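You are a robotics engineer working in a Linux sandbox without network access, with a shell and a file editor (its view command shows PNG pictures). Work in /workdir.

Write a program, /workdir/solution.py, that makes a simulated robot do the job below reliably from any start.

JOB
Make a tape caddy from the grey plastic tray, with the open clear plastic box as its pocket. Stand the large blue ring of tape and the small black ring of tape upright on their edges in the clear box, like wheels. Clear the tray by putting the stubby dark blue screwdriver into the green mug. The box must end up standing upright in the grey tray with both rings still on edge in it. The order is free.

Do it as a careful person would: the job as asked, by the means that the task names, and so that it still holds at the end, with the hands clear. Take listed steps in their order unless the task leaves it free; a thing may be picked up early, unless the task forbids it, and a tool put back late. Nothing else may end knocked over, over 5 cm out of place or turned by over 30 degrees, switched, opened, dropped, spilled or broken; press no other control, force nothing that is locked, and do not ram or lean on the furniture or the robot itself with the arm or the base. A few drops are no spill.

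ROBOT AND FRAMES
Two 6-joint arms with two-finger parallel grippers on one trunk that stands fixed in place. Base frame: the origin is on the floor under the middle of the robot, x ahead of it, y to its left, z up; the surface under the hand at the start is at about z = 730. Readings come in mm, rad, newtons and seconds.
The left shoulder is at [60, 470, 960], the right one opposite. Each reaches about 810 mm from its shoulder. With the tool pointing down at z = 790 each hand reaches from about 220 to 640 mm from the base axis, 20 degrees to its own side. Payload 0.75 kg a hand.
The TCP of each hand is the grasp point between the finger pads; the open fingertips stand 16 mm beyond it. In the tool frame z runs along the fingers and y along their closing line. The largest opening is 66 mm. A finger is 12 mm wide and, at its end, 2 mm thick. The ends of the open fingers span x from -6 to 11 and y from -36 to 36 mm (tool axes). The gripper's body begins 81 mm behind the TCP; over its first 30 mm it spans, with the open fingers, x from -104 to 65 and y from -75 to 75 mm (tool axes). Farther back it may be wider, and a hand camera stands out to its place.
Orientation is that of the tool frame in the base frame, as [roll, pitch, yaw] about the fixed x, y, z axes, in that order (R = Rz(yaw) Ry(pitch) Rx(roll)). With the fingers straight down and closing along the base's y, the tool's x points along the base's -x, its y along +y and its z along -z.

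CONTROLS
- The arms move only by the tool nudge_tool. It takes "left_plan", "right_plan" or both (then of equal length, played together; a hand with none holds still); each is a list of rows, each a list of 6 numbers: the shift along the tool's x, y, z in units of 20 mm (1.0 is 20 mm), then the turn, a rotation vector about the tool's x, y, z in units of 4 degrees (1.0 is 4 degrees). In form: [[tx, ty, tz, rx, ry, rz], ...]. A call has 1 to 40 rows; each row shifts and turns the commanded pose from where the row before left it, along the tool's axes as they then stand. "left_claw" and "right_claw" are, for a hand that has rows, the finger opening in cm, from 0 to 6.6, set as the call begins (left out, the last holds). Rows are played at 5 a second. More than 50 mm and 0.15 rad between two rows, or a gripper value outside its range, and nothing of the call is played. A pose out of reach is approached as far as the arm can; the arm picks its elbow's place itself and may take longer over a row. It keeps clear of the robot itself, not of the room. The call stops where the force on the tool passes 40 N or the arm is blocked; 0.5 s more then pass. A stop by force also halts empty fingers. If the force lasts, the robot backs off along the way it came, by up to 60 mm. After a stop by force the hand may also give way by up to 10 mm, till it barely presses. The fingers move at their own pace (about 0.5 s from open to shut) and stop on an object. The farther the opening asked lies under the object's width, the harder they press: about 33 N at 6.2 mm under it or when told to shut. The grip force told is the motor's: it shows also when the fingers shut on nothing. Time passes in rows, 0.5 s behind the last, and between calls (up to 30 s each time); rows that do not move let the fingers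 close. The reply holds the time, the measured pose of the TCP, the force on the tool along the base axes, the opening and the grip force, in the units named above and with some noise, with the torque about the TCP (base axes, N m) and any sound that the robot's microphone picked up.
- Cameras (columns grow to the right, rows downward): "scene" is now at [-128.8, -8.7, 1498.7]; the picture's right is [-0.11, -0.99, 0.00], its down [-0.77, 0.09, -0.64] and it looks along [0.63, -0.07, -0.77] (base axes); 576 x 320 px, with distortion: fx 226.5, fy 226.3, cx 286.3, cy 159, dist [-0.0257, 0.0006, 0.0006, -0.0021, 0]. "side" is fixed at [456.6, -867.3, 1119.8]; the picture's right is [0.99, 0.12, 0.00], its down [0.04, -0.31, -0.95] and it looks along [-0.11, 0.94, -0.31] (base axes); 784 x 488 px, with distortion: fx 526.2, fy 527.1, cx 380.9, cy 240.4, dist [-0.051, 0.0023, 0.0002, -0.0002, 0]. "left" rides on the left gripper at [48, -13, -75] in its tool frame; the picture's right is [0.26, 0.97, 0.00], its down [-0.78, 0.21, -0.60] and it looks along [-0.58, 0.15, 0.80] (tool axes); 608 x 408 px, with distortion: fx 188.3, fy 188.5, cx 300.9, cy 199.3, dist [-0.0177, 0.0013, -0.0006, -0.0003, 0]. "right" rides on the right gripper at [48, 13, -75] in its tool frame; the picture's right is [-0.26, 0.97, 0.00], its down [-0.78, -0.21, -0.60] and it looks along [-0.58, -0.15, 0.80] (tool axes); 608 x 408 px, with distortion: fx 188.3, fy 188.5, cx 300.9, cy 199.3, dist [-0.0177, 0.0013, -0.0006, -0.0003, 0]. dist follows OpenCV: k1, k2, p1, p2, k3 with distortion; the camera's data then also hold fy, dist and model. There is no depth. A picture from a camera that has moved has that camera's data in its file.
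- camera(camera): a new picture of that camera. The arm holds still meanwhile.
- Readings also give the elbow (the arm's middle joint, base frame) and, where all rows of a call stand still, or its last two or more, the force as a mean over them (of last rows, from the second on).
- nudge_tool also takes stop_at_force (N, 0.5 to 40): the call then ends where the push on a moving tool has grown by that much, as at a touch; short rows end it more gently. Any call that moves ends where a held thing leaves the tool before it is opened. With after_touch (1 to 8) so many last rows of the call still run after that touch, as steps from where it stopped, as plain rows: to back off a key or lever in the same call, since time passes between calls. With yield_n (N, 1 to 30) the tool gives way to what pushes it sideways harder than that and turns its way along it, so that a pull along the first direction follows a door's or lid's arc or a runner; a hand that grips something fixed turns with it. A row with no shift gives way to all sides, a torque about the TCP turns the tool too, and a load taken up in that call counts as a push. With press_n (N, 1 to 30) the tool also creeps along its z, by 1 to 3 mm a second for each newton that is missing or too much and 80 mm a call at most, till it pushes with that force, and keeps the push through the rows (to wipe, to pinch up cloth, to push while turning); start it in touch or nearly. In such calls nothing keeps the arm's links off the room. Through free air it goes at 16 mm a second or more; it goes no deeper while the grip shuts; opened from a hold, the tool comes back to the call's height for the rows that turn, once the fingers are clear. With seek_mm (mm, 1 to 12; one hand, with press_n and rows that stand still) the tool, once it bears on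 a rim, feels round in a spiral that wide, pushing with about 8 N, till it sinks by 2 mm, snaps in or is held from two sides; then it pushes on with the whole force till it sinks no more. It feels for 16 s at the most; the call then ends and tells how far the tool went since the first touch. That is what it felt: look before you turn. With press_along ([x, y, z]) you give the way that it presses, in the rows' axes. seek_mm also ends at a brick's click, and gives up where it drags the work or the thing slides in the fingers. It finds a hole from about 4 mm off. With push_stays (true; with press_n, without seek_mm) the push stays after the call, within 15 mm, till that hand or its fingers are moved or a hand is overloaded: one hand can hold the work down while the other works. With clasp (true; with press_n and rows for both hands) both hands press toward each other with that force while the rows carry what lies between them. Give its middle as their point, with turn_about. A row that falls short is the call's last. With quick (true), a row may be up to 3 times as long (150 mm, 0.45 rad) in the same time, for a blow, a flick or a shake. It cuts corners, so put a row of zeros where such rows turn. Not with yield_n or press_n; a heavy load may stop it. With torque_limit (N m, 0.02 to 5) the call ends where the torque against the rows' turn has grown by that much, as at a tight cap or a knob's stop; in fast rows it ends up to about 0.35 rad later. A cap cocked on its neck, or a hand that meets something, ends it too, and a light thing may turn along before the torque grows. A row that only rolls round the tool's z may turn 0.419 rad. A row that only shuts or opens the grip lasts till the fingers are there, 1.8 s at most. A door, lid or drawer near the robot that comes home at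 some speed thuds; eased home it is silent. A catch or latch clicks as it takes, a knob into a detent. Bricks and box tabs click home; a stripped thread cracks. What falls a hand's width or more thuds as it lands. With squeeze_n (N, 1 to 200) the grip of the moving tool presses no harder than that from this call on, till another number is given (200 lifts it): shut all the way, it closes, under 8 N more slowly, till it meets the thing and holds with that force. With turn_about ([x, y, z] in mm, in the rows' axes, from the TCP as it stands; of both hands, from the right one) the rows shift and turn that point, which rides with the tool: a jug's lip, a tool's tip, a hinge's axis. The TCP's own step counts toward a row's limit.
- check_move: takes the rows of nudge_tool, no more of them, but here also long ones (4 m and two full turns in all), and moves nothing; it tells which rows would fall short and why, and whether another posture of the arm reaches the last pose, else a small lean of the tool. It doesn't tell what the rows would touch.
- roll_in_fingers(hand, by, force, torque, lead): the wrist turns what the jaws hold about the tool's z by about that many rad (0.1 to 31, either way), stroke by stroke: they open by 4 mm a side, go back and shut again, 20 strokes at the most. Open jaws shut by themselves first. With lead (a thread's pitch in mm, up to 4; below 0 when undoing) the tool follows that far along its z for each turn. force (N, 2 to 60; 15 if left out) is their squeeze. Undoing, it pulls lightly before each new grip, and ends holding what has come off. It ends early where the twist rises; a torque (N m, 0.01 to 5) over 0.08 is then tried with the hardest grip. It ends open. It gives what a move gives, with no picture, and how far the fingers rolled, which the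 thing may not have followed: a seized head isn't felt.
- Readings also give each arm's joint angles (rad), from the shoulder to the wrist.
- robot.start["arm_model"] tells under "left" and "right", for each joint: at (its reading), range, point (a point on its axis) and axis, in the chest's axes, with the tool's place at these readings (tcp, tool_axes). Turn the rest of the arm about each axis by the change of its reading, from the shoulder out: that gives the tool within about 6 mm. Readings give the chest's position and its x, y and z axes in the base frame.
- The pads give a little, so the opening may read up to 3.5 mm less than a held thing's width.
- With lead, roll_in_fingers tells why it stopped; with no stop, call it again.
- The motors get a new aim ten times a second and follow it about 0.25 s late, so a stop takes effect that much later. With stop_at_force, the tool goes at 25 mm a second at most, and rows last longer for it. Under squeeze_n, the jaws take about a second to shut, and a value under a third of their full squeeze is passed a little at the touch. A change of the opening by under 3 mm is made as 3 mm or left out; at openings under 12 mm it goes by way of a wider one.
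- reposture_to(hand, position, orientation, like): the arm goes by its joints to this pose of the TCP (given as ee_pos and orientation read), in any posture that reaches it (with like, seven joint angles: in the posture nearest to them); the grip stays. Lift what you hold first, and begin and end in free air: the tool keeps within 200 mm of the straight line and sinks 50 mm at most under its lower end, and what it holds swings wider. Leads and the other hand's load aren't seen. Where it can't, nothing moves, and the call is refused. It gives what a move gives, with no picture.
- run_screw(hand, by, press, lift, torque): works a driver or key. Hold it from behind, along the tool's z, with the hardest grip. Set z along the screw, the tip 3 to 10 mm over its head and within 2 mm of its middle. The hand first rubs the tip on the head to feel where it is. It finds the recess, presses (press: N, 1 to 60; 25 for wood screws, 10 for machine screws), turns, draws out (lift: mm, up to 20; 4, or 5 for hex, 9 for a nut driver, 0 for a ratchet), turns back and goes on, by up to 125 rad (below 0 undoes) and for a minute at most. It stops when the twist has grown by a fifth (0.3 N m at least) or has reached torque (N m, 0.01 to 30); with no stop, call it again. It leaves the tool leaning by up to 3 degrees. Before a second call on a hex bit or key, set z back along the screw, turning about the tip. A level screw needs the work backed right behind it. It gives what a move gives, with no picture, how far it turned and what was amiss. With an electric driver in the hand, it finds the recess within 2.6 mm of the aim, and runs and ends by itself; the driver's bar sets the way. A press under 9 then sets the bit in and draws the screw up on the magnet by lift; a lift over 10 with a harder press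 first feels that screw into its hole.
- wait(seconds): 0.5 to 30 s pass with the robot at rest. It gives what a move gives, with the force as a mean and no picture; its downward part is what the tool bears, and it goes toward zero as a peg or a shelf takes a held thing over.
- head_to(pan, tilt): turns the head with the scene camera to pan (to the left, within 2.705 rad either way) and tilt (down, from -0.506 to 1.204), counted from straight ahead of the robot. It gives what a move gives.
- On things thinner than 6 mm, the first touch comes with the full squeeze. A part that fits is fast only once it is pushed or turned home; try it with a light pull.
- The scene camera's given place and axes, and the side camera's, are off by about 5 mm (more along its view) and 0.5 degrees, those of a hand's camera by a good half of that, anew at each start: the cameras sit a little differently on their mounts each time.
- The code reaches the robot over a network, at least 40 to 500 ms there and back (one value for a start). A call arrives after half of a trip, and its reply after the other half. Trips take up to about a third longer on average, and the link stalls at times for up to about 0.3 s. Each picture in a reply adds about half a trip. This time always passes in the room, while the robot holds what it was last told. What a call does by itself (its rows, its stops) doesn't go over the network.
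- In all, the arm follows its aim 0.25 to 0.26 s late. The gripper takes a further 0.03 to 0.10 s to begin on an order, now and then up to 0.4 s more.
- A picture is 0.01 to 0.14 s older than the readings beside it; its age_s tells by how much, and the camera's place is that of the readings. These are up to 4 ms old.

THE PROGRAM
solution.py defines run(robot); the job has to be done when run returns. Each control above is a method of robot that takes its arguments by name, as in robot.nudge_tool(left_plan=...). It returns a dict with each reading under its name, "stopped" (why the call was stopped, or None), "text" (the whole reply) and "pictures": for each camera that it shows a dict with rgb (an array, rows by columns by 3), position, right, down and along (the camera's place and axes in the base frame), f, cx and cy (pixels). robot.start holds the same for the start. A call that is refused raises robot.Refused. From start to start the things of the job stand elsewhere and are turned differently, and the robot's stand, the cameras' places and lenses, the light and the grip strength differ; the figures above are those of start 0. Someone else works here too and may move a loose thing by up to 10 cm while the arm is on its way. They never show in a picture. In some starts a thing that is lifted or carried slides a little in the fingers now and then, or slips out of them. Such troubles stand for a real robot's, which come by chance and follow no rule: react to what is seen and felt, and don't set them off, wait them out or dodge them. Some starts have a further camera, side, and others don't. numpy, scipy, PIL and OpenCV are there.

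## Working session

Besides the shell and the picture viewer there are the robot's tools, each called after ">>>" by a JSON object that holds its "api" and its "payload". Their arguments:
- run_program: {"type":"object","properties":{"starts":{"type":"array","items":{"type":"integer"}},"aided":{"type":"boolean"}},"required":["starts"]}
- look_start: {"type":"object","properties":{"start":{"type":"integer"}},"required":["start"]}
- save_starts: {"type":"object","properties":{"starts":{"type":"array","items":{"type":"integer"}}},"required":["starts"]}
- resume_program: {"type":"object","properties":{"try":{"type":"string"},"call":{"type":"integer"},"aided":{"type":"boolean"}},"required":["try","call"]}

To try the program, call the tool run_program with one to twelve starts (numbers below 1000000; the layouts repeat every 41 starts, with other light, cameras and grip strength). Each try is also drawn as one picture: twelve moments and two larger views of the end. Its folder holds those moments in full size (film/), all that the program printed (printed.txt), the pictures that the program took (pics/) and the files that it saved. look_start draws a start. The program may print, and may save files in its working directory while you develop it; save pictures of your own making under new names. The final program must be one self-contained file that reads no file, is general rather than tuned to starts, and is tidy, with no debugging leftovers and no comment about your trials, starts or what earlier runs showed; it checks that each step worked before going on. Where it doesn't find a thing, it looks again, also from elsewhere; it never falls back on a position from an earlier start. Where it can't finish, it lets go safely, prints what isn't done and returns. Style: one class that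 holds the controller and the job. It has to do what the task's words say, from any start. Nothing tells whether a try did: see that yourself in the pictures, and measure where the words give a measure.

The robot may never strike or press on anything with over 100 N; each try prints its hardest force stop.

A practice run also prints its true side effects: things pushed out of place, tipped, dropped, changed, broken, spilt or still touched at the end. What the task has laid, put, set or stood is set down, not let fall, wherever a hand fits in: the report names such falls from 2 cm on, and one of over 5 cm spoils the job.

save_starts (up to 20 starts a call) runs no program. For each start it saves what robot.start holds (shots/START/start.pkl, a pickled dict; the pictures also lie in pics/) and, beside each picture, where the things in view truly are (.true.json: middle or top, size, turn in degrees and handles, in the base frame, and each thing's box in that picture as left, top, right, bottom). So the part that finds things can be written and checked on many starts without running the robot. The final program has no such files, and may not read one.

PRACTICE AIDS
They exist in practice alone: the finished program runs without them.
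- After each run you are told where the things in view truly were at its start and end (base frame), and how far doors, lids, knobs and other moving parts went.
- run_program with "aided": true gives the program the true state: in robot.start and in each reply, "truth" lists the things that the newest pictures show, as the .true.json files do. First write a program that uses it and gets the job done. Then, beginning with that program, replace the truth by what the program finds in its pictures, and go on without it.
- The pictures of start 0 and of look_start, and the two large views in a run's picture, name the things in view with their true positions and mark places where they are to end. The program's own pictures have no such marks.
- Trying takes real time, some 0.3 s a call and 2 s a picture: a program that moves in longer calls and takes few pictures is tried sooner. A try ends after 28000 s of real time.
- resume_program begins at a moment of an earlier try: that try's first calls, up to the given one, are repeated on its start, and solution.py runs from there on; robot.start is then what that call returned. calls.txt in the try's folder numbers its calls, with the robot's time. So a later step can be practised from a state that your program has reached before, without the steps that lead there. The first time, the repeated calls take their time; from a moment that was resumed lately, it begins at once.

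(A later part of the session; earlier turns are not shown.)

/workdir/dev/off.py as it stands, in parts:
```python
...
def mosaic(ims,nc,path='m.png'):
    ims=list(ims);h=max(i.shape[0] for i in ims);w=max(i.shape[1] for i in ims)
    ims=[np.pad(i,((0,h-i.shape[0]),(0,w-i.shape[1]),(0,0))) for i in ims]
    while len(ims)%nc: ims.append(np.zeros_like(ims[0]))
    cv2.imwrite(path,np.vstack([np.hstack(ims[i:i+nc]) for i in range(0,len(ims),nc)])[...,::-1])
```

View /workdir/runs/010_start0/film.png

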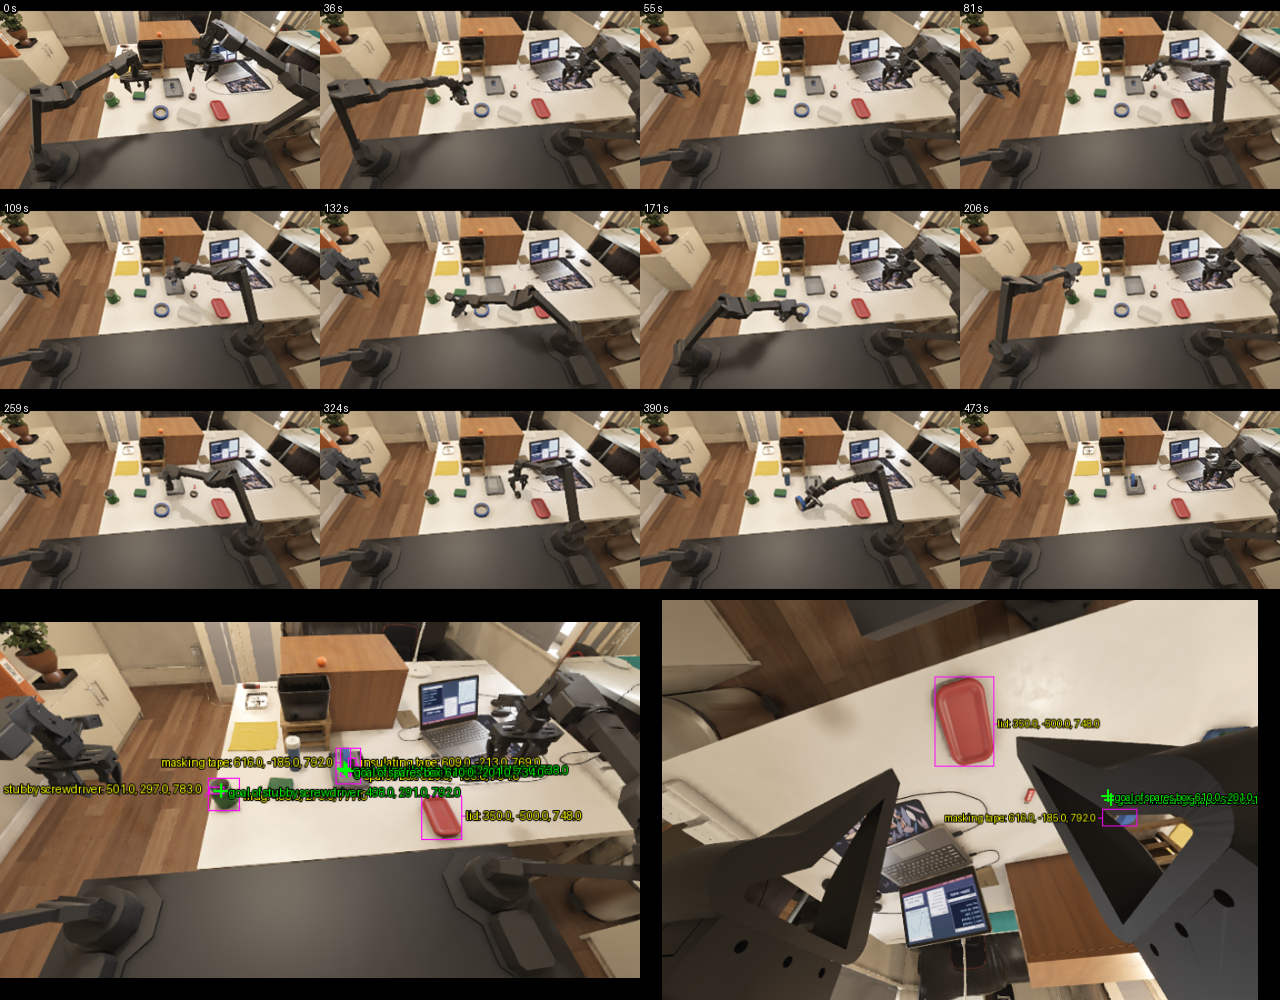

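```bash
cd /workdir; mkdir -p dev/bak; cp dev/core.py dev/bak/core_010.py; cat dev/mo.py; cat dev/off.py; ls -l --time-style=full-iso runs/010_start*/log.pkl runs/010_start*/o004.jpg; python3 dev/mo.py 010_start0 75 78 81 87 90 92 98 132 188
```

```text
import sys,glob,cv2,numpy as np
sys.path.insert(0,'/workdir/dev')
from off import mosaic
d=glob.glob('/workdir/runs/'+sys.argv[1]+'*')[0];ims=[]
for a in sys.argv[2:]:
    if '-' in a:
        lo,hi=map(int,a.split('-'));fs=[f for f in sorted(glob.glob(d+'/o*.jpg')) if lo<=int(f[-7:-4])<=hi]
    else: fs=[d+'/map.png' if a=='map' else d+'/o%03d.jpg'%int(a)]
    for f in fs:
        im=cv2.imread(f)[...,::-1]
        ims.append(cv2.resize(im,(608,338)) if a=='map' else im)
mosaic(ims,3 if len(ims)>4 else 2,'/workdir/dev/m.png')
import sys,pickle,time,importlib,numpy as np,cv2,json,glob
np.set_printoptions(linewidth=200,suppress=True,precision=2)
from types import SimpleNamespace as NS
NAMES={'tray':'ball tray','blue ring':'masking tape','black ring':'insulating tape','mug':'mug','screwdriver':'stubby screwdriver','box':'spares box'}
def truthxy(tr):
    out={}
    for t in tr:
        for k,n in NAMES.items():
            if t['name']==n and (('top' in t)==(k=='tray')):
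                c=np.array(t.get('centre',t.get('top')),float);y=t.get('yaw',0)
                if k=='mug': c[:2]-=19*np.array([np.cos(np.radians(y)),np.sin(np.radians(y))])
                if k=='tray': y+=90
                out[k]=(c,y,t.get('tilt',0))
    return out
def err(thing,pose,T):
    if thing.name not in T: return np.full(3,np.nan)
    c,y,_=T[thing.name]
    if thing.name in('tray','box'): a=(np.degrees(np.arctan2(pose[1,0],pose[0,0]))-y+90)%180-90
    elif thing.name=='screwdriver': a=(np.degrees(np.arctan2(pose[1,2],pose[0,2]))-y)%360-180
    else: a=0
    return np.r_[pose[:2,3]-c[:2],a]
def overlay(job,view,picture,items,S=1):
    im=cv2.undistort(picture['rgb'],view.lens,np.array(picture['dist']))
    im[(view.hidden>0)]//=2
    im=cv2.resize(im,None,fx=S,fy=S,interpolation=cv2.INTER_CUBIC)
    for edges,pose,col in items:
        l=job.trace(view,edges,pose[None])
        for u in l.place[l.shown]: cv2.circle(im,tuple(np.round(((u+.5)*S-.5)*16).astype(int)),14,col,-1,cv2.LINE_AA,4)
    return im
def mosaic(ims,nc,path='m.png'):
    ims=list(ims);h=max(i.shape[0] for i in ims);w=max(i.shape[1] for i in ims)
    ims=[np.pad(i,((0,h-i.shape[0]),(0,w-i.shape[1]),(0,0))) for i in ims]
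    while len(ims)%nc: ims.append(np.zeros_like(ims[0]))
    cv2.imwrite(path,np.vstack([np.hstack(ims[i:i+nc]) for i in range(0,len(ims),nc)])[...,::-1])
-rw-r--r-- 1 agent agent 18979504 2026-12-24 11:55:11.177545335 +0000 runs/010_start0/log.pkl
-rw-r--r-- 1 agent agent    59370 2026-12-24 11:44:21.888395212 +0000 runs/010_start0/o004.jpg
-rw-r--r-- 1 agent agent 19245802 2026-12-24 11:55:00.961544904 +0000 runs/010_start1/log.pkl
-rw-r--r-- 1 agent agent    65504 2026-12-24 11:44:20.013517870 +0000 runs/010_start1/o004.jpg
```

View /workdir/dev/m.png

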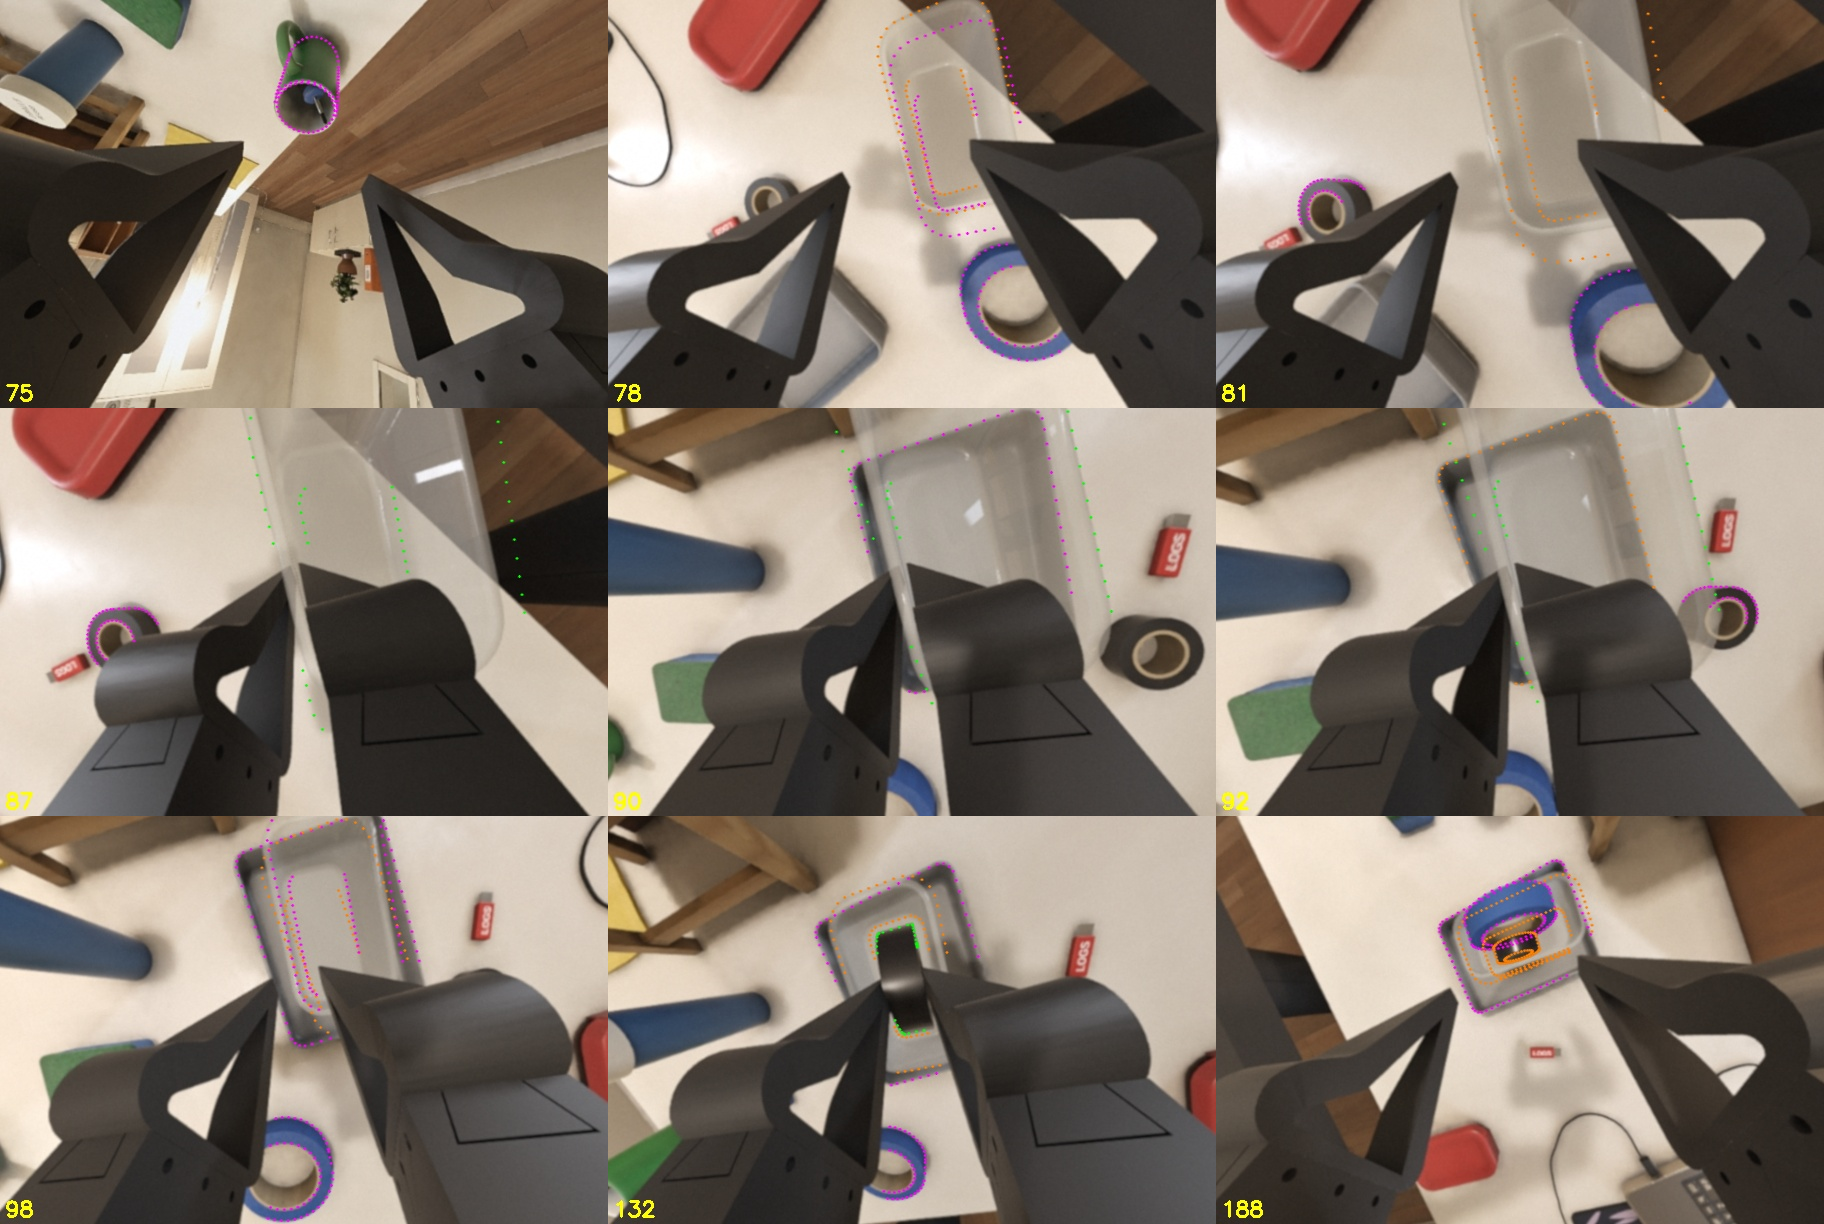

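>>> {"api": "run_program", "payload": {"starts": [2,3,4,5,6,7,8,9], "aided": true}}

```text
start 2: the program ran to its end; ended at 431 s after 196 calls; force stops 0; side effects: masking tape is still touched; picture: runs/011_start2/film.png
truly, at the start (base frame, mm): masking tape middle [356.0, -128.0, 742.0], turned 95.0 degrees; spares box top [320.0, -395.0, 734.0], turned 18.0 degrees; insulating tape middle [496.0, -394.0, 739.0], turned 116.0 degrees; stubby screwdriver middle [610.0, -250.0, 750.0], turned -180.0 degrees; mug middle [548.0, 201.0, 777.0], turned 80.0 degrees; spares box middle [320.0, -395.0, 760.0], turned 18.0 degrees; ball tray top [610.0, -250.0, 734.0], turned -90.0 degrees; sponge middle [545.0, 30.0, 746.0]; ball tube cap middle [660.0, -30.0, 868.0], turned -180.0 degrees; ball tube middle [660.0, -30.0, 797.0], turned -180.0 degrees; lid middle [350.0, -550.0, 748.0], turned -180.0 degrees; usb stick middle [586.0, -425.0, 734.0], turned -110.0 degrees
truly, at the end (base frame, mm): masking tape middle [598.0, -229.0, 868.0], turned 163.0 degrees; spares box top [600.0, -270.0, 738.0], turned 169.0 degrees; insulating tape middle [582.0, -242.0, 769.0], turned 170.0 degrees; stubby screwdriver middle [556.0, 186.0, 784.0], turned 31.0 degrees; mug middle [548.0, 201.0, 777.0], turned 80.0 degrees; spares box middle [600.0, -270.0, 764.0], turned 169.0 degrees; ball tray top [609.0, -252.0, 734.0], turned -90.0 degrees; ball tray middle [609.0, -252.0, 746.0], turned -90.0 degrees; ball tube cap middle [660.0, -30.0, 868.0], turned -180.0 degrees; ball tube middle [660.0, -30.0, 797.0], turned -180.0 degrees; plastic tub middle [817.0, -88.0, 956.0], turned -180.0 degrees; usb stick middle [586.0, -425.0, 734.0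], turned -110.0 degrees; wooden riser middle [817.0, -88.0, 809.0], turned -180.0 degrees; sponge middle [545.0, 30.0, 746.0]; table tennis ball middle [942.0, -170.0, 1046.0], turned 44.0 degrees; lid middle [350.0, -550.0, 748.0], turned -180.0 degrees
truly, parts that move: space bar slides from 0 (shut) to 1 (open) mm: -0 at the start, -0 to -0 on the way, -0 at the end
the box has moved
something is in the way of the blue ring

start 3: the program ran to its end; ended at 444 s after 188 calls; force stops 0; side effects: none; picture: runs/011_start3/film.png
truly, at the start (base frame, mm): masking tape middle [367.0, -42.0, 742.0], turned -169.0 degrees; spares box top [385.0, -282.0, 734.0], turned -178.0 degrees; insulating tape middle [503.0, -388.0, 739.0], turned -114.0 degrees; stubby screwdriver middle [610.0, -150.0, 750.0], turned -180.0 degrees; mug middle [468.0, 299.0, 777.0], turned -22.0 degrees; spares box middle [385.0, -282.0, 760.0], turned -178.0 degrees; ball tray top [610.0, -150.0, 734.0], turned -90.0 degrees; lid middle [350.0, -450.0, 748.0], turned -180.0 degrees; usb stick middle [586.0, -325.0, 734.0], turned -110.0 degrees; sponge middle [545.0, 130.0, 746.0]; ball tube cap middle [660.0, 70.0, 868.0], turned -180.0 degrees; ball tray middle [610.0, -150.0, 746.0], turned -90.0 degrees; ball tube middle [660.0, 70.0, 797.0], turned -180.0 degrees
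truly, at the end (base frame, mm): masking tape middle [616.0, 14.0, 786.0], turned 13.0 degrees; spares box top [599.0, -154.0, 738.0], turned 1.0 degrees; insulating tape middle [602.0, -166.0, 769.0], turned -179.0 degrees; stubby screwdriver middle [367.0, 260.0, 784.0], turned -151.0 degrees; mug middle [393.0, 258.0, 777.0], turned -26.0 degrees; spares box middle [599.0, -154.0, 764.0], turned 1.0 degrees; ball tray top [610.0, -151.0, 734.0], turned -90.0 degrees; lid middle [350.0, -450.0, 748.0], turned -180.0 degrees
truly, parts that move: space bar slides from 0 (shut) to 1 (open) mm: -0 at the start, -0 to -0 on the way, -0 at the end
the screwdriver was not where it had been
the blue ring slipped out of the fingers
the blue ring was not where it had been
there is no way to move the blue ring
there is no way to move the blue ring
there is no way to move the blue ring
there is no way to move the blue ring
there is no way to move the blue ring
there is no way to move the blue ring
there is no way to move the blue ring

start 4: the program ran to its end; ended at 340 s after 118 calls; force stops 0; side effects: none; picture: runs/011_start4/film.png
truly, at the start (base frame, mm): masking tape middle [363.0, -60.0, 742.0], turned -8.0 degrees; spares box top [418.0, -317.0, 734.0], turned 129.0 degrees; insulating tape middle [554.0, -397.0, 739.0], turned 87.0 degrees; stubby screwdriver middle [660.0, -200.0, 750.0], turned 180.0 degrees; mug middle [570.0, 249.0, 777.0], turned -6.0 degrees; spares box middle [418.0, -317.0, 760.0], turned 129.0 degrees; ball tray top [660.0, -200.0, 734.0], turned -90.0 degrees; sponge middle [595.0, 80.0, 746.0]; ball tube cap middle [710.0, 20.0, 868.0], turned 180.0 degrees; ball tube middle [710.0, 20.0, 797.0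], turned 180.0 degrees; lid middle [400.0, -500.0, 748.0], turned 180.0 degrees
truly, at the end (base frame, mm): masking tape middle [363.0, -60.0, 742.0], turned -8.0 degrees; spares box top [418.0, -317.0, 734.0], turned 129.0 degrees; insulating tape middle [554.0, -397.0, 739.0], turned 87.0 degrees; stubby screwdriver middle [559.0, 255.0, 784.0], turned 55.0 degrees; mug middle [570.0, 249.0, 777.0], turned -6.0 degrees; spares box middle [418.0, -317.0, 760.0], turned 129.0 degrees; ball tray top [659.0, -201.0, 734.0], turned -90.0 degrees; lid middle [400.0, -500.0, 748.0], turned 180.0 degrees
truly, parts that move: top pedestal drawer slides from 0 (shut) to 455 (open) mm: 0 at the start, 0 to 0 on the way, 0 at the end; space bar slides from 0 (shut) to 1 (open) mm: -0 at the start, -0 to -0 on the way, -0 at the end; laptop lid turns from 0 (shut) to 135 (open) degrees: 122.3 at the start, 122.3 to 122.3 on the way, 122.3 at the end
the screwdriver was not where it had been
the screwdriver was not where it had been
the screwdriver was not where it had been
the screwdriver was not where it had been
the screwdriver was not where it had been
the screwdriver was not where it had been
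the screwdriver was not where it had been
the screwdriver was not where it had been
the screwdriver has moved
the screwdriver was not where it had been
there is no way to move the box
there is no way to move the box
there is no way to move the box
there is no way to move the box

start 5: the program ran to its end; ended at 339 s after 112 calls; force stops 0; side effects: none; picture: runs/011_start5/film.png
truly, at the start (base frame, mm): masking tape middle [364.0, 10.0, 742.0], turned -22.0 degrees; spares box top [411.0, -330.0, 734.0], turned 114.0 degrees; insulating tape middle [586.0, -450.0, 739.0], turned -86.0 degrees; stubby screwdriver middle [660.0, -200.0, 750.0], turned 180.0 degrees; mug middle [574.0, 236.0, 777.0], turned -94.0 degrees; spares box middle [411.0, -330.0, 760.0], turned 114.0 degrees; ball tray top [660.0, -200.0, 734.0], turned -90.0 degrees; lid middle [400.0, -500.0, 748.0], turned 180.0 degrees; sponge middle [595.0, 80.0, 746.0]; usb stick middle [636.0, -375.0, 734.0], turned -110.0 degrees; ball tube cap middle [710.0, 20.0, 868.0], turned 180.0 degrees
truly, at the end (base frame, mm): masking tape middle [364.0, 10.0, 742.0], turned -22.0 degrees; spares box top [653.0, -205.0, 738.0], turned -178.0 degrees; insulating tape middle [586.0, -450.0, 739.0], turned -86.0 degrees; stubby screwdriver middle [580.0, 261.0, 784.0], turned 64.0 degrees; mug middle [573.0, 237.0, 777.0], turned -96.0 degrees; spares box middle [653.0, -205.0, 764.0], turned -178.0 degrees; ball tray top [659.0, -202.0, 734.0], turned -90.0 degrees; lid middle [400.0, -500.0, 748.0], turned 180.0 degrees
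truly, parts that move: top pedestal drawer slides from 0 (shut) to 455 (open) mm: 0 at the start, 0 to 0 on the way, 0 at the end; space bar slides from 0 (shut) to 1 (open) mm: -0 at the start, -0 to -0 on the way, -0 at the end
the screwdriver was not where it had been
the box was not where it had been
there is no way to move the box
there is no way to move the box
there is no way to move the box
there is no way to move the box
there is no way to move the box
there is no way to move the box
there is no way to move the box
there is no way to move the box
there is no way to move the box
there is no way to move the box
there is no way to move the box

start 6: the program ran to its end; ended at 399 s after 183 calls; force stops 0; side effects: none; picture: runs/011_start6/film.png
truly, at the start (base frame, mm): masking tape middle [444.0, 79.0, 742.0], turned 89.0 degrees; spares box top [365.0, -247.0, 734.0], turned 100.0 degrees; insulating tape middle [536.0, -449.0, 739.0], turned 75.0 degrees; stubby screwdriver middle [660.0, -200.0, 750.0], turned 180.0 degrees; mug middle [574.0, 229.0, 777.0], turned 171.0 degrees; spares box middle [365.0, -247.0, 760.0], turned 100.0 degrees; ball tray top [660.0, -200.0, 734.0], turned -90.0 degrees; sponge middle [595.0, 80.0, 746.0]; lid middle [400.0, -500.0, 748.0], turned 180.0 degrees; ball tube cap middle [710.0, 20.0, 868.0], turned 180.0 degrees; ball tube middle [710.0, 20.0, 797.0], turned 180.0 degrees; usb stick middle [636.0, -375.0, 734.0], turned -110.0 degrees
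truly, at the end (base frame, mm): masking tape middle [649.0, -198.0, 794.0], turned 2.0 degrees; spares box top [653.0, -206.0, 738.0], turned 5.0 degrees; insulating tape middle [658.0, -227.0, 769.0], turned 2.0 degrees; stubby screwdriver middle [644.0, 257.0, 746.0], turned 33.0 degrees; mug middle [554.0, 301.0, 777.0], turned 168.0 degrees; spares box middle [653.0, -206.0, 764.0], turned 5.0 degrees; ball tray top [659.0, -201.0, 734.0], turned -90.0 degrees; lid middle [400.0, -500.0, 748.0], turned 180.0 degrees
truly, parts that move: top pedestal drawer slides from 0 (shut) to 455 (open) mm: 0 at the start, 0 to 0 on the way, 0 at the end; space bar slides from 0 (shut) to 1 (open) mm: -0 at the start, -0 to -0 on the way, -0 at the end

start 7: the program ran to its end; ended at 521 s after 196 calls; force stops 0; side effects: none; picture: runs/011_start7/film.png
truly, at the start (base frame, mm): masking tape middle [338.0, 87.0, 742.0], turned -145.0 degrees; spares box top [356.0, -195.0, 734.0], turned -12.0 degrees; insulating tape middle [579.0, -401.0, 739.0], turned 44.0 degrees; stubby screwdriver middle [610.0, -150.0, 750.0], turned 180.0 degrees; mug middle [499.0, 303.0, 777.0], turned 158.0 degrees; spares box middle [356.0, -195.0, 760.0], turned -12.0 degrees; ball tray top [610.0, -150.0, 734.0], turned -90.0 degrees; sponge middle [545.0, 130.0, 746.0]; ball tube cap middle [660.0, 70.0, 868.0], turned 180.0 degrees; lid middle [350.0, -450.0, 748.0], turned 180.0 degrees
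truly, at the end (base frame, mm): masking tape middle [338.0, 87.0, 742.0], turned -145.0 degrees; spares box top [597.0, -165.0, 738.0], turned 167.0 degrees; insulating tape middle [457.0, -322.0, 760.0], turned -152.0 degrees; stubby screwdriver middle [612.0, 308.0, 784.0], turned 54.0 degrees; mug middle [586.0, 312.0, 777.0], turned 145.0 degrees; spares box middle [597.0, -165.0, 764.0], turned 167.0 degrees; ball tray top [610.0, -150.0, 734.0], turned -90.0 degrees; lid middle [350.0, -450.0, 748.0], turned 180.0 degrees
truly, parts that move: space bar slides from 0 (shut) to 1 (open) mm: -0 at the start, -0 to -0 on the way, -0 at the end; laptop lid turns from 0 (shut) to 135 (open) degrees: 122.3 at the start, 122.3 to 122.3 on the way, 122.3 at the end
the black ring was not where it had been
the black ring was not where it had been
the black ring was not where it had been
the black ring was not where it had been
the black ring was not where it had been
the black ring was not where it had been
the black ring was not where it had been
the black ring was not where it had been
the black ring was not where it had been
the black ring was not where it had been
the black ring was not where it had been
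the black ring was not where it had been

start 8: the program ran to its end; ended at 462 s after 193 calls; force stops 0; side effects: none; picture: runs/011_start8/film.png
truly, at the start (base frame, mm): masking tape middle [335.0, -43.0, 742.0], turned -95.0 degrees; spares box top [364.0, -228.0, 734.0], turned 170.0 degrees; insulating tape middle [499.0, -351.0, 739.0], turned 123.0 degrees; stubby screwdriver middle [660.0, -200.0, 750.0], turned -180.0 degrees; mug middle [533.0, 225.0, 777.0], turned -56.0 degrees; spares box middle [364.0, -228.0, 760.0], turned 170.0 degrees; ball tray top [660.0, -200.0, 734.0], turned -90.0 degrees; lid middle [400.0, -500.0, 748.0], turned -180.0 degrees; sponge middle [595.0, 80.0, 746.0]; usb stick middle [636.0, -375.0, 734.0], turned -110.0 degrees; ball tube cap middle [710.0, 20.0, 868.0], turned -180.0 degrees; ball tray middle [660.0, -200.0, 746.0], turned -90.0 degrees; ball tube middle [710.0, 20.0, 797.0], turned -180.0 degrees
truly, at the end (base frame, mm): masking tape middle [649.0, -195.0, 794.0], turned 178.0 degrees; spares box top [654.0, -206.0, 738.0], turned -3.0 degrees; insulating tape middle [635.0, -224.0, 769.0], turned 178.0 degrees; stubby screwdriver middle [528.0, 248.0, 784.0], turned 68.0 degrees; mug middle [533.0, 225.0, 777.0], turned -56.0 degrees; spares box middle [654.0, -206.0, 764.0], turned -3.0 degrees; ball tray top [660.0, -201.0, 734.0], turned -90.0 degrees; lid middle [400.0, -500.0, 748.0], turned -180.0 degrees
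truly, parts that move: top pedestal drawer slides from 0 (shut) to 455 (open) mm: 0 at the start, 0 to 0 on the way, 0 at the end

start 9: the program ran to its end; ended at 103 s after 29 calls; force stops 0; side effects: none; picture: runs/011_start9/film.png
truly, at the start (base frame, mm): masking tape middle [354.0, -35.0, 742.0], turned 68.0 degrees; spares box top [384.0, -266.0, 734.0], turned 102.0 degrees; insulating tape middle [503.0, -284.0, 739.0], turned 160.0 degrees; stubby screwdriver middle [660.0, -150.0, 750.0], turned 180.0 degrees; mug middle [596.0, 310.0, 777.0], turned 69.0 degrees; spares box middle [384.0, -266.0, 760.0], turned 102.0 degrees; ball tray top [660.0, -150.0, 734.0], turned -90.0 degrees; sponge middle [595.0, 130.0, 746.0]; ball tube cap middle [710.0, 70.0, 868.0], turned 180.0 degrees; ball tube middle [710.0, 70.0, 797.0], turned 180.0 degrees
truly, at the end (base frame, mm): masking tape middle [354.0, -35.0, 742.0], turned 68.0 degrees; spares box top [384.0, -266.0, 734.0], turned 102.0 degrees; insulating tape middle [503.0, -284.0, 739.0], turned 160.0 degrees; stubby screwdriver middle [660.0, -150.0, 750.0], turned 180.0 degrees; mug middle [596.0, 310.0, 777.0], turned 69.0 degrees; spares box middle [384.0, -266.0, 760.0], turned 102.0 degrees; ball tray top [660.0, -150.0, 734.0], turned -90.0 degrees; lid middle [400.0, -450.0, 748.0], turned 180.0 degrees
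truly, parts that move: top pedestal drawer slides from 0 (shut) to 455 (open) mm: 0 at the start, 0 to 0 on the way, 0 at the end
there is no way to move the screwdriver
there is no way to move the screwdriver
there is no way to move the screwdriver
there is no way to move the screwdriver
there is no way to move the screwdriver
there is no way to move the screwdriver
there is no way to move the screwdriver
there is no way to move the screwdriver
there is no way to move the screwdriver
there is no way to move the screwdriver
there is no way to move the screwdriver
there is no way to move the screwdriver
there is no way to move the screwdriver
there is no way to move the screwdriver
there is no way to move the screwdriver
there is no way to move the screwdriver
```

```bash
cd /workdir; for r in runs/011*; do echo $r $(tail -1 $r/log.txt); grep -h -E 'FAILED|Error' $r/log.txt | cut -c1-150; done; du -sh runs; df -h /workdir | tail -1
```

```text
runs/011_start2 196 cpu 39 clock 431.4
105 FAILED the box has moved
196 FAILED something is in the way of the blue ring
runs/011_start3 188 cpu 42 clock 444.2
 32 FAILED the screwdriver was not where it had been
166 FAILED the blue ring slipped out of the fingers
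187 FAILED the blue ring was not where it had been
187 FAILED there is no way to move the blue ring
187 FAILED there is no way to move the blue ring
187 FAILED there is no way to move the blue ring
187 FAILED there is no way to move the blue ring
187 FAILED there is no way to move the blue ring
187 FAILED there is no way to move the blue ring
187 FAILED there is no way to move the blue ring
runs/011_start4 118 cpu 61 clock 339.8
 27 FAILED the screwdriver was not where it had been
 31 FAILED the screwdriver was not where it had been
 35 FAILED the screwdriver was not where it had been
 39 FAILED the screwdriver was not where it had been
 43 FAILED the screwdriver was not where it had been
 47 FAILED the screwdriver was not where it had been
 51 FAILED the screwdriver was not where it had been
 55 FAILED the screwdriver was not where it had been
 58 FAILED the screwdriver has moved
 68 FAILED the screwdriver was not where it had been
117 FAILED there is no way to move the box
117 FAILED there is no way to move the box
117 FAILED there is no way to move the box
117 FAILED there is no way to move the box
runs/011_start5 112 cpu 38 clock 339.1
 32 FAILED the screwdriver was not where it had been
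111 FAILED the box was not where it had been
111 FAILED there is no way to move the box
111 FAILED there is no way to move the box
111 FAILED there is no way to move the box
111 FAILED there is no way to move the box
111 FAILED there is no way to move the box
111 FAILED there is no way to move the box
111 FAILED there is no way to move the box
111 FAILED there is no way to move the box
111 FAILED there is no way to move the box
111 FAILED there is no way to move the box
111 FAILED there is no way to move the box
runs/011_start6 183 cpu 35 clock 398.6
runs/011_start7 196 cpu 61 clock 520.7
131 FAILED the black ring was not where it had been
135 FAILED the black ring was not where it had been
139 FAILED the black ring was not where it had been
143 FAILED the black ring was not where it had been
153 FAILED the black ring was not where it had been
157 FAILED the black ring was not where it had been
161 FAILED the black ring was not where it had been
165 FAILED the black ring was not where it had been
171 FAILED the black ring was not where it had been
181 FAILED the black ring was not where it had been
185 FAILED the black ring was not where it had been
195 FAILED the black ring was not where it had been
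runs/011_start8 193 cpu 36 clock 462.1
runs/011_start9 29 cpu 27 clock 102.6
 28 FAILED there is no way to move the screwdriver
 28 FAILED there is no way to move the screwdriver
 28 FAILED there is no way to move the screwdriver
 28 FAILED there is no way to move the screwdriver
 28 FAILED there is no way to move the screwdriver
 28 FAILED there is no way to move the screwdriver
 28 FAILED there is no way to move the screwdriver
 28 FAILED there is no way to move the screwdriver
 28 FAILED there is no way to move the screwdriver
 28 FAILED there is no way to move the screwdriver
 28 FAILED there is no way to move the screwdriver
 28 FAILED there is no way to move the screwdriver
 28 FAILED there is no way to move the screwdriver
 28 FAILED there is no way to move the screwdriver
 28 FAILED there is no way to move the screwdriver
 28 FAILED there is no way to move the screwdriver
797M	runs
/dev/vda        252G  2.3G   79G   3% /
```

```bash
cd /workdir; cat > dev/lg.sh <<'EOF'
#!/bin/sh
# usage: lg.sh run lo hi [pattern]
awk -v lo=$2 -v hi=$3 '$1+0>=lo && $1+0<=hi' /workdir/runs/$1/log.txt | grep -E "${4:-look|est|PLAN|FAIL|STEP}" | sed -e 's/  */ /g' -e 's/z-axis/z/' -e 's/x-yaw/x/' | cut -c1-170
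EOF
chmod +x dev/lg.sh; dev/lg.sh 011_start4 22 31; echo; dev/lg.sh 011_start7 125 135; echo; dev/lg.sh 011_start5 88 111 | head -24
python3 - <<'EOF'
import sys,cv2; sys.path.insert(0,'dev')
from off import mosaic
import glob
def o(r,n):
    fs=sorted(glob.glob(f'runs/{r}/o*.jpg')); f=min(fs,key=lambda f:abs(int(f[-7:-4])-n)); return cv2.imread(f)[...,::-1]
mosaic([o('011_start4',25),o('011_start4',27),o('011_start7',129),o('011_start7',131),o('011_start5',104),o('011_start5',108)],3,'dev/m.png')
EOF
```

```text
 23 look r ['blu'] blu 0.99/1.0 (bla 0.57/1.0)
 23 est [366.9 -60.8 742.5] z -135.6 0.1 x 7.8 | true [363.0, -60.0, 742.0] -8.0 0 [730.0, 755.0]
 23 STEP
 23 PLAN screwdriver right cost 3.21 [ 687.4 -200.7 757. ] az-1 tilt42 xz-0.7 cpu 20
 25 look r ['scr'] tra 0.98/0.5 (scr 0.54/1.0) [scr?45 0.55/1.0] [scr?130 0.54/1.0] [scr?300 0.59/1.0]
 25 est [ 664.5 -200.4 750.4] z -0.6 89.9 x 21.1 | true [660.0, -200.0, 750.0] 180.0 0 [734.0, 767.0]
 27 look r ['scr'] tra 0.92/0.8 scr* 0.75/1.0
 27 est [ 664.4 -202.5 750.5] z 3.3 90.0 x 85.5 | true [660.0, -200.0, 750.0] 180.0 0 [734.0, 767.0]
 27 FAILED the screwdriver was not where it had been
 27 STEP
 27 PLAN screwdriver right cost 3.27 [ 687.3 -201.2 757. ] az3 tilt42 xz-0.7 cpu 23
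 29 look r ['scr'] tra 0.96/0.5 (scr 0.57/1.0) [scr?45 0.61/1.0] [scr?130 0.62/1.0] [scr?300 0.49/0.7]
 29 est [ 664.4 -202.5 750.5] z 3.3 90.0 x 85.5 | true [660.0, -200.0, 750.0] 180.0 0 [734.0, 767.0]
 31 look r ['scr'] tra 0.93/0.8 blu 0.81/1.0 bla 1.00/1.0 scr* 0.83/1.0
 31 est [ 665.8 -201.2 750.5] z -1.1 90.0 x 82.8 | true [660.0, -200.0, 750.0] 180.0 0 [734.0, 767.0]
 31 FAILED the screwdriver was not where it had been
 31 STEP
 31 PLAN screwdriver right cost 3.36 [ 688.6 -201.6 757. ] az-1 tilt42 xz-0.7 cpu 26

127 look r ['bla'] bla* 0.97/0.9
127 est [ 461.8 -319.3 760.8] z 119.2 90.0 x 16.3 | true [457.0, -322.0, 760.0] -152.0 90 [722.0, 798.0]
127 STEP
127 PLAN black ring right cost 0.45 [ 467.1 -316.4 790.1] az-151 tilt24 xz0.4 cpu 29
129 look r ['bla'] tra 0.90/0.6 (bla 0.69/1.0) [bla?45 0.69/1.0] [bla?130 0.69/1.0] [bla?300 0.67/1.0] box 0.55/0.6
129 est [ 461.8 -319.3 760.8] z 119.2 90.0 x 16.3 | true [457.0, -322.0, 760.0] -152.0 90 [722.0, 798.0]
131 look r ['bla'] bla* 0.73/1.0
131 est [ 461.7 -319.9 761. ] z 119.0 90.0 x 27.6 | true [457.0, -322.0, 760.0] -152.0 90 [722.0, 798.0]
131 FAILED the black ring was not where it had been
131 STEP
131 PLAN black ring right cost 0.26 [ 467. -317. 790.1] az-151 tilt24 xz0.4 cpu 30
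133 look r ['bla'] tra 0.94/0.6 (bla 0.67/1.0) [bla?45 0.67/1.0] [bla?130 0.67/1.0] [bla?300 0.67/1.0] box 0.54/0.6
133 est [ 461.7 -319.9 761. ] z 119.0 90.0 x 27.6 | true [457.0, -322.0, 760.0] -152.0 90 [722.0, 798.0]
135 look r ['bla'] tra 0.77/1.0 bla* 0.75/1.0 mug 0.69/0.7 (box 0.19/1.0)
135 est [ 461.5 -320.3 761. ] z 119.1 90.0 x 29.6 | true [457.0, -322.0, 760.0] -152.0 90 [722.0, 798.0]
135 FAILED the black ring was not where it had been
135 STEP
135 PLAN black ring right cost 0.24 [ 466.8 -317.4 790.1] az-151 tilt24 xz0.4 cpu 31

 89 look r [] HELD 0.64/0.5 n1 rot[-1.7 0.4 -0.5] sh[ 3.2 1. -1.1] w3.9 tra 0.93/0.6 bla 1.00/0.6 mug 1.00/0.4
 89 est [ 656.4 -199.8 780.7] z 89.8 1.5 x 0.4 | true [653.0, -199.0, 811.0] -178.0 10 [771.0, 852.0]
 98 look r ['box'] tra 0.96/0.6 bla 1.00/0.9 mug 1.00/0.5 (box 0.41/0.7) [box?45 0.48/0.7] [box?130 0.48/0.7] [box?300 0.47/0.7]
 98 est [ 656.5 -200.3 734. ] z 25.7 0.0 x -0.2 | true [653.0, -205.0, 764.0] -178.0 0 [734.0, 795.0]
100 look r ['box'] tra 0.96/0.9 blu 1.00/0.5 mug 0.72/0.5 (box 0.49/0.9) [box?45 0.49/1.0] [box?130 0.44/0.7] [box?300 0.57/0.9] box* 0.57/0.9
100 est [ 678.9 -105.2 730. ] z 96.4 0.0 x 1.6 | true [653.0, -205.0, 764.0] -178.0 0 [734.0, 795.0]
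100 STEP
100 PLAN box right cost 1.25 [ 648.1 -143.6 782. ] az2 tilt34 xz0.6 cpu 30
102 look r ['box'] tra 0.93/0.7 (box 0.17/0.9) [box?45 0.00/0.0] [box?130 0.60/0.6] [box?300 0.48/0.7]
102 est [ 678.9 -105.2 730. ] z 96.4 0.0 x 1.6 | true [653.0, -205.0, 764.0] -178.0 0 [734.0, 795.0]
105 look r ['box'] tra 0.90/0.7 blu 0.98/0.8 (bla 0.68/0.9) (box 0.23/1.0) [box?45 0.00/0.0] [box?130 0.44/0.8] [box?300 0.44/0.8]
105 est [ 678.9 -105.2 730. ] z 96.4 0.0 x 1.6 | true [653.0, -205.0, 764.0] -178.0 0 [734.0, 795.0]
107 look r ['box'] tra 0.93/0.8 bla 0.91/0.4 (box 0.25/1.0) [box?45 0.37/0.9] [box?130 0.47/0.8] [box?300 0.50/0.9]
107 est [ 678.9 -105.2 730. ] z 96.4 0.0 x 1.6 | true [653.0, -205.0, 764.0] -178.0 0 [734.0, 795.0]
109 look s ['box'] tra 1.00/1.0 blu 1.00/1.0 bla 0.71/1.0 mug 0.79/1.0 [box?300 0.52/1.0] box* 0.52/1.0
109 est [322.7 412.5 730. ] z 87.8 0.0 x 0.7 | true [653.0, -205.0, 764.0] -178.0 0 [734.0, 795.0]
111 look l ['box'] blu 1.00/0.7 (box 0.33/1.0) [box?45 0.54/1.0] box 0.54/1.0
111 est [320.6 401.1 730. ] z 101.1 0.0 x 0.4 | true [653.0, -205.0, 764.0] -178.0 0 [734.0, 795.0]
111 FAILED the box was not where it had been
111 STEP
111 FAILED there is no way to move the box
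111 STEP
111 FAILED there is no way to move the box
111 STEP
```

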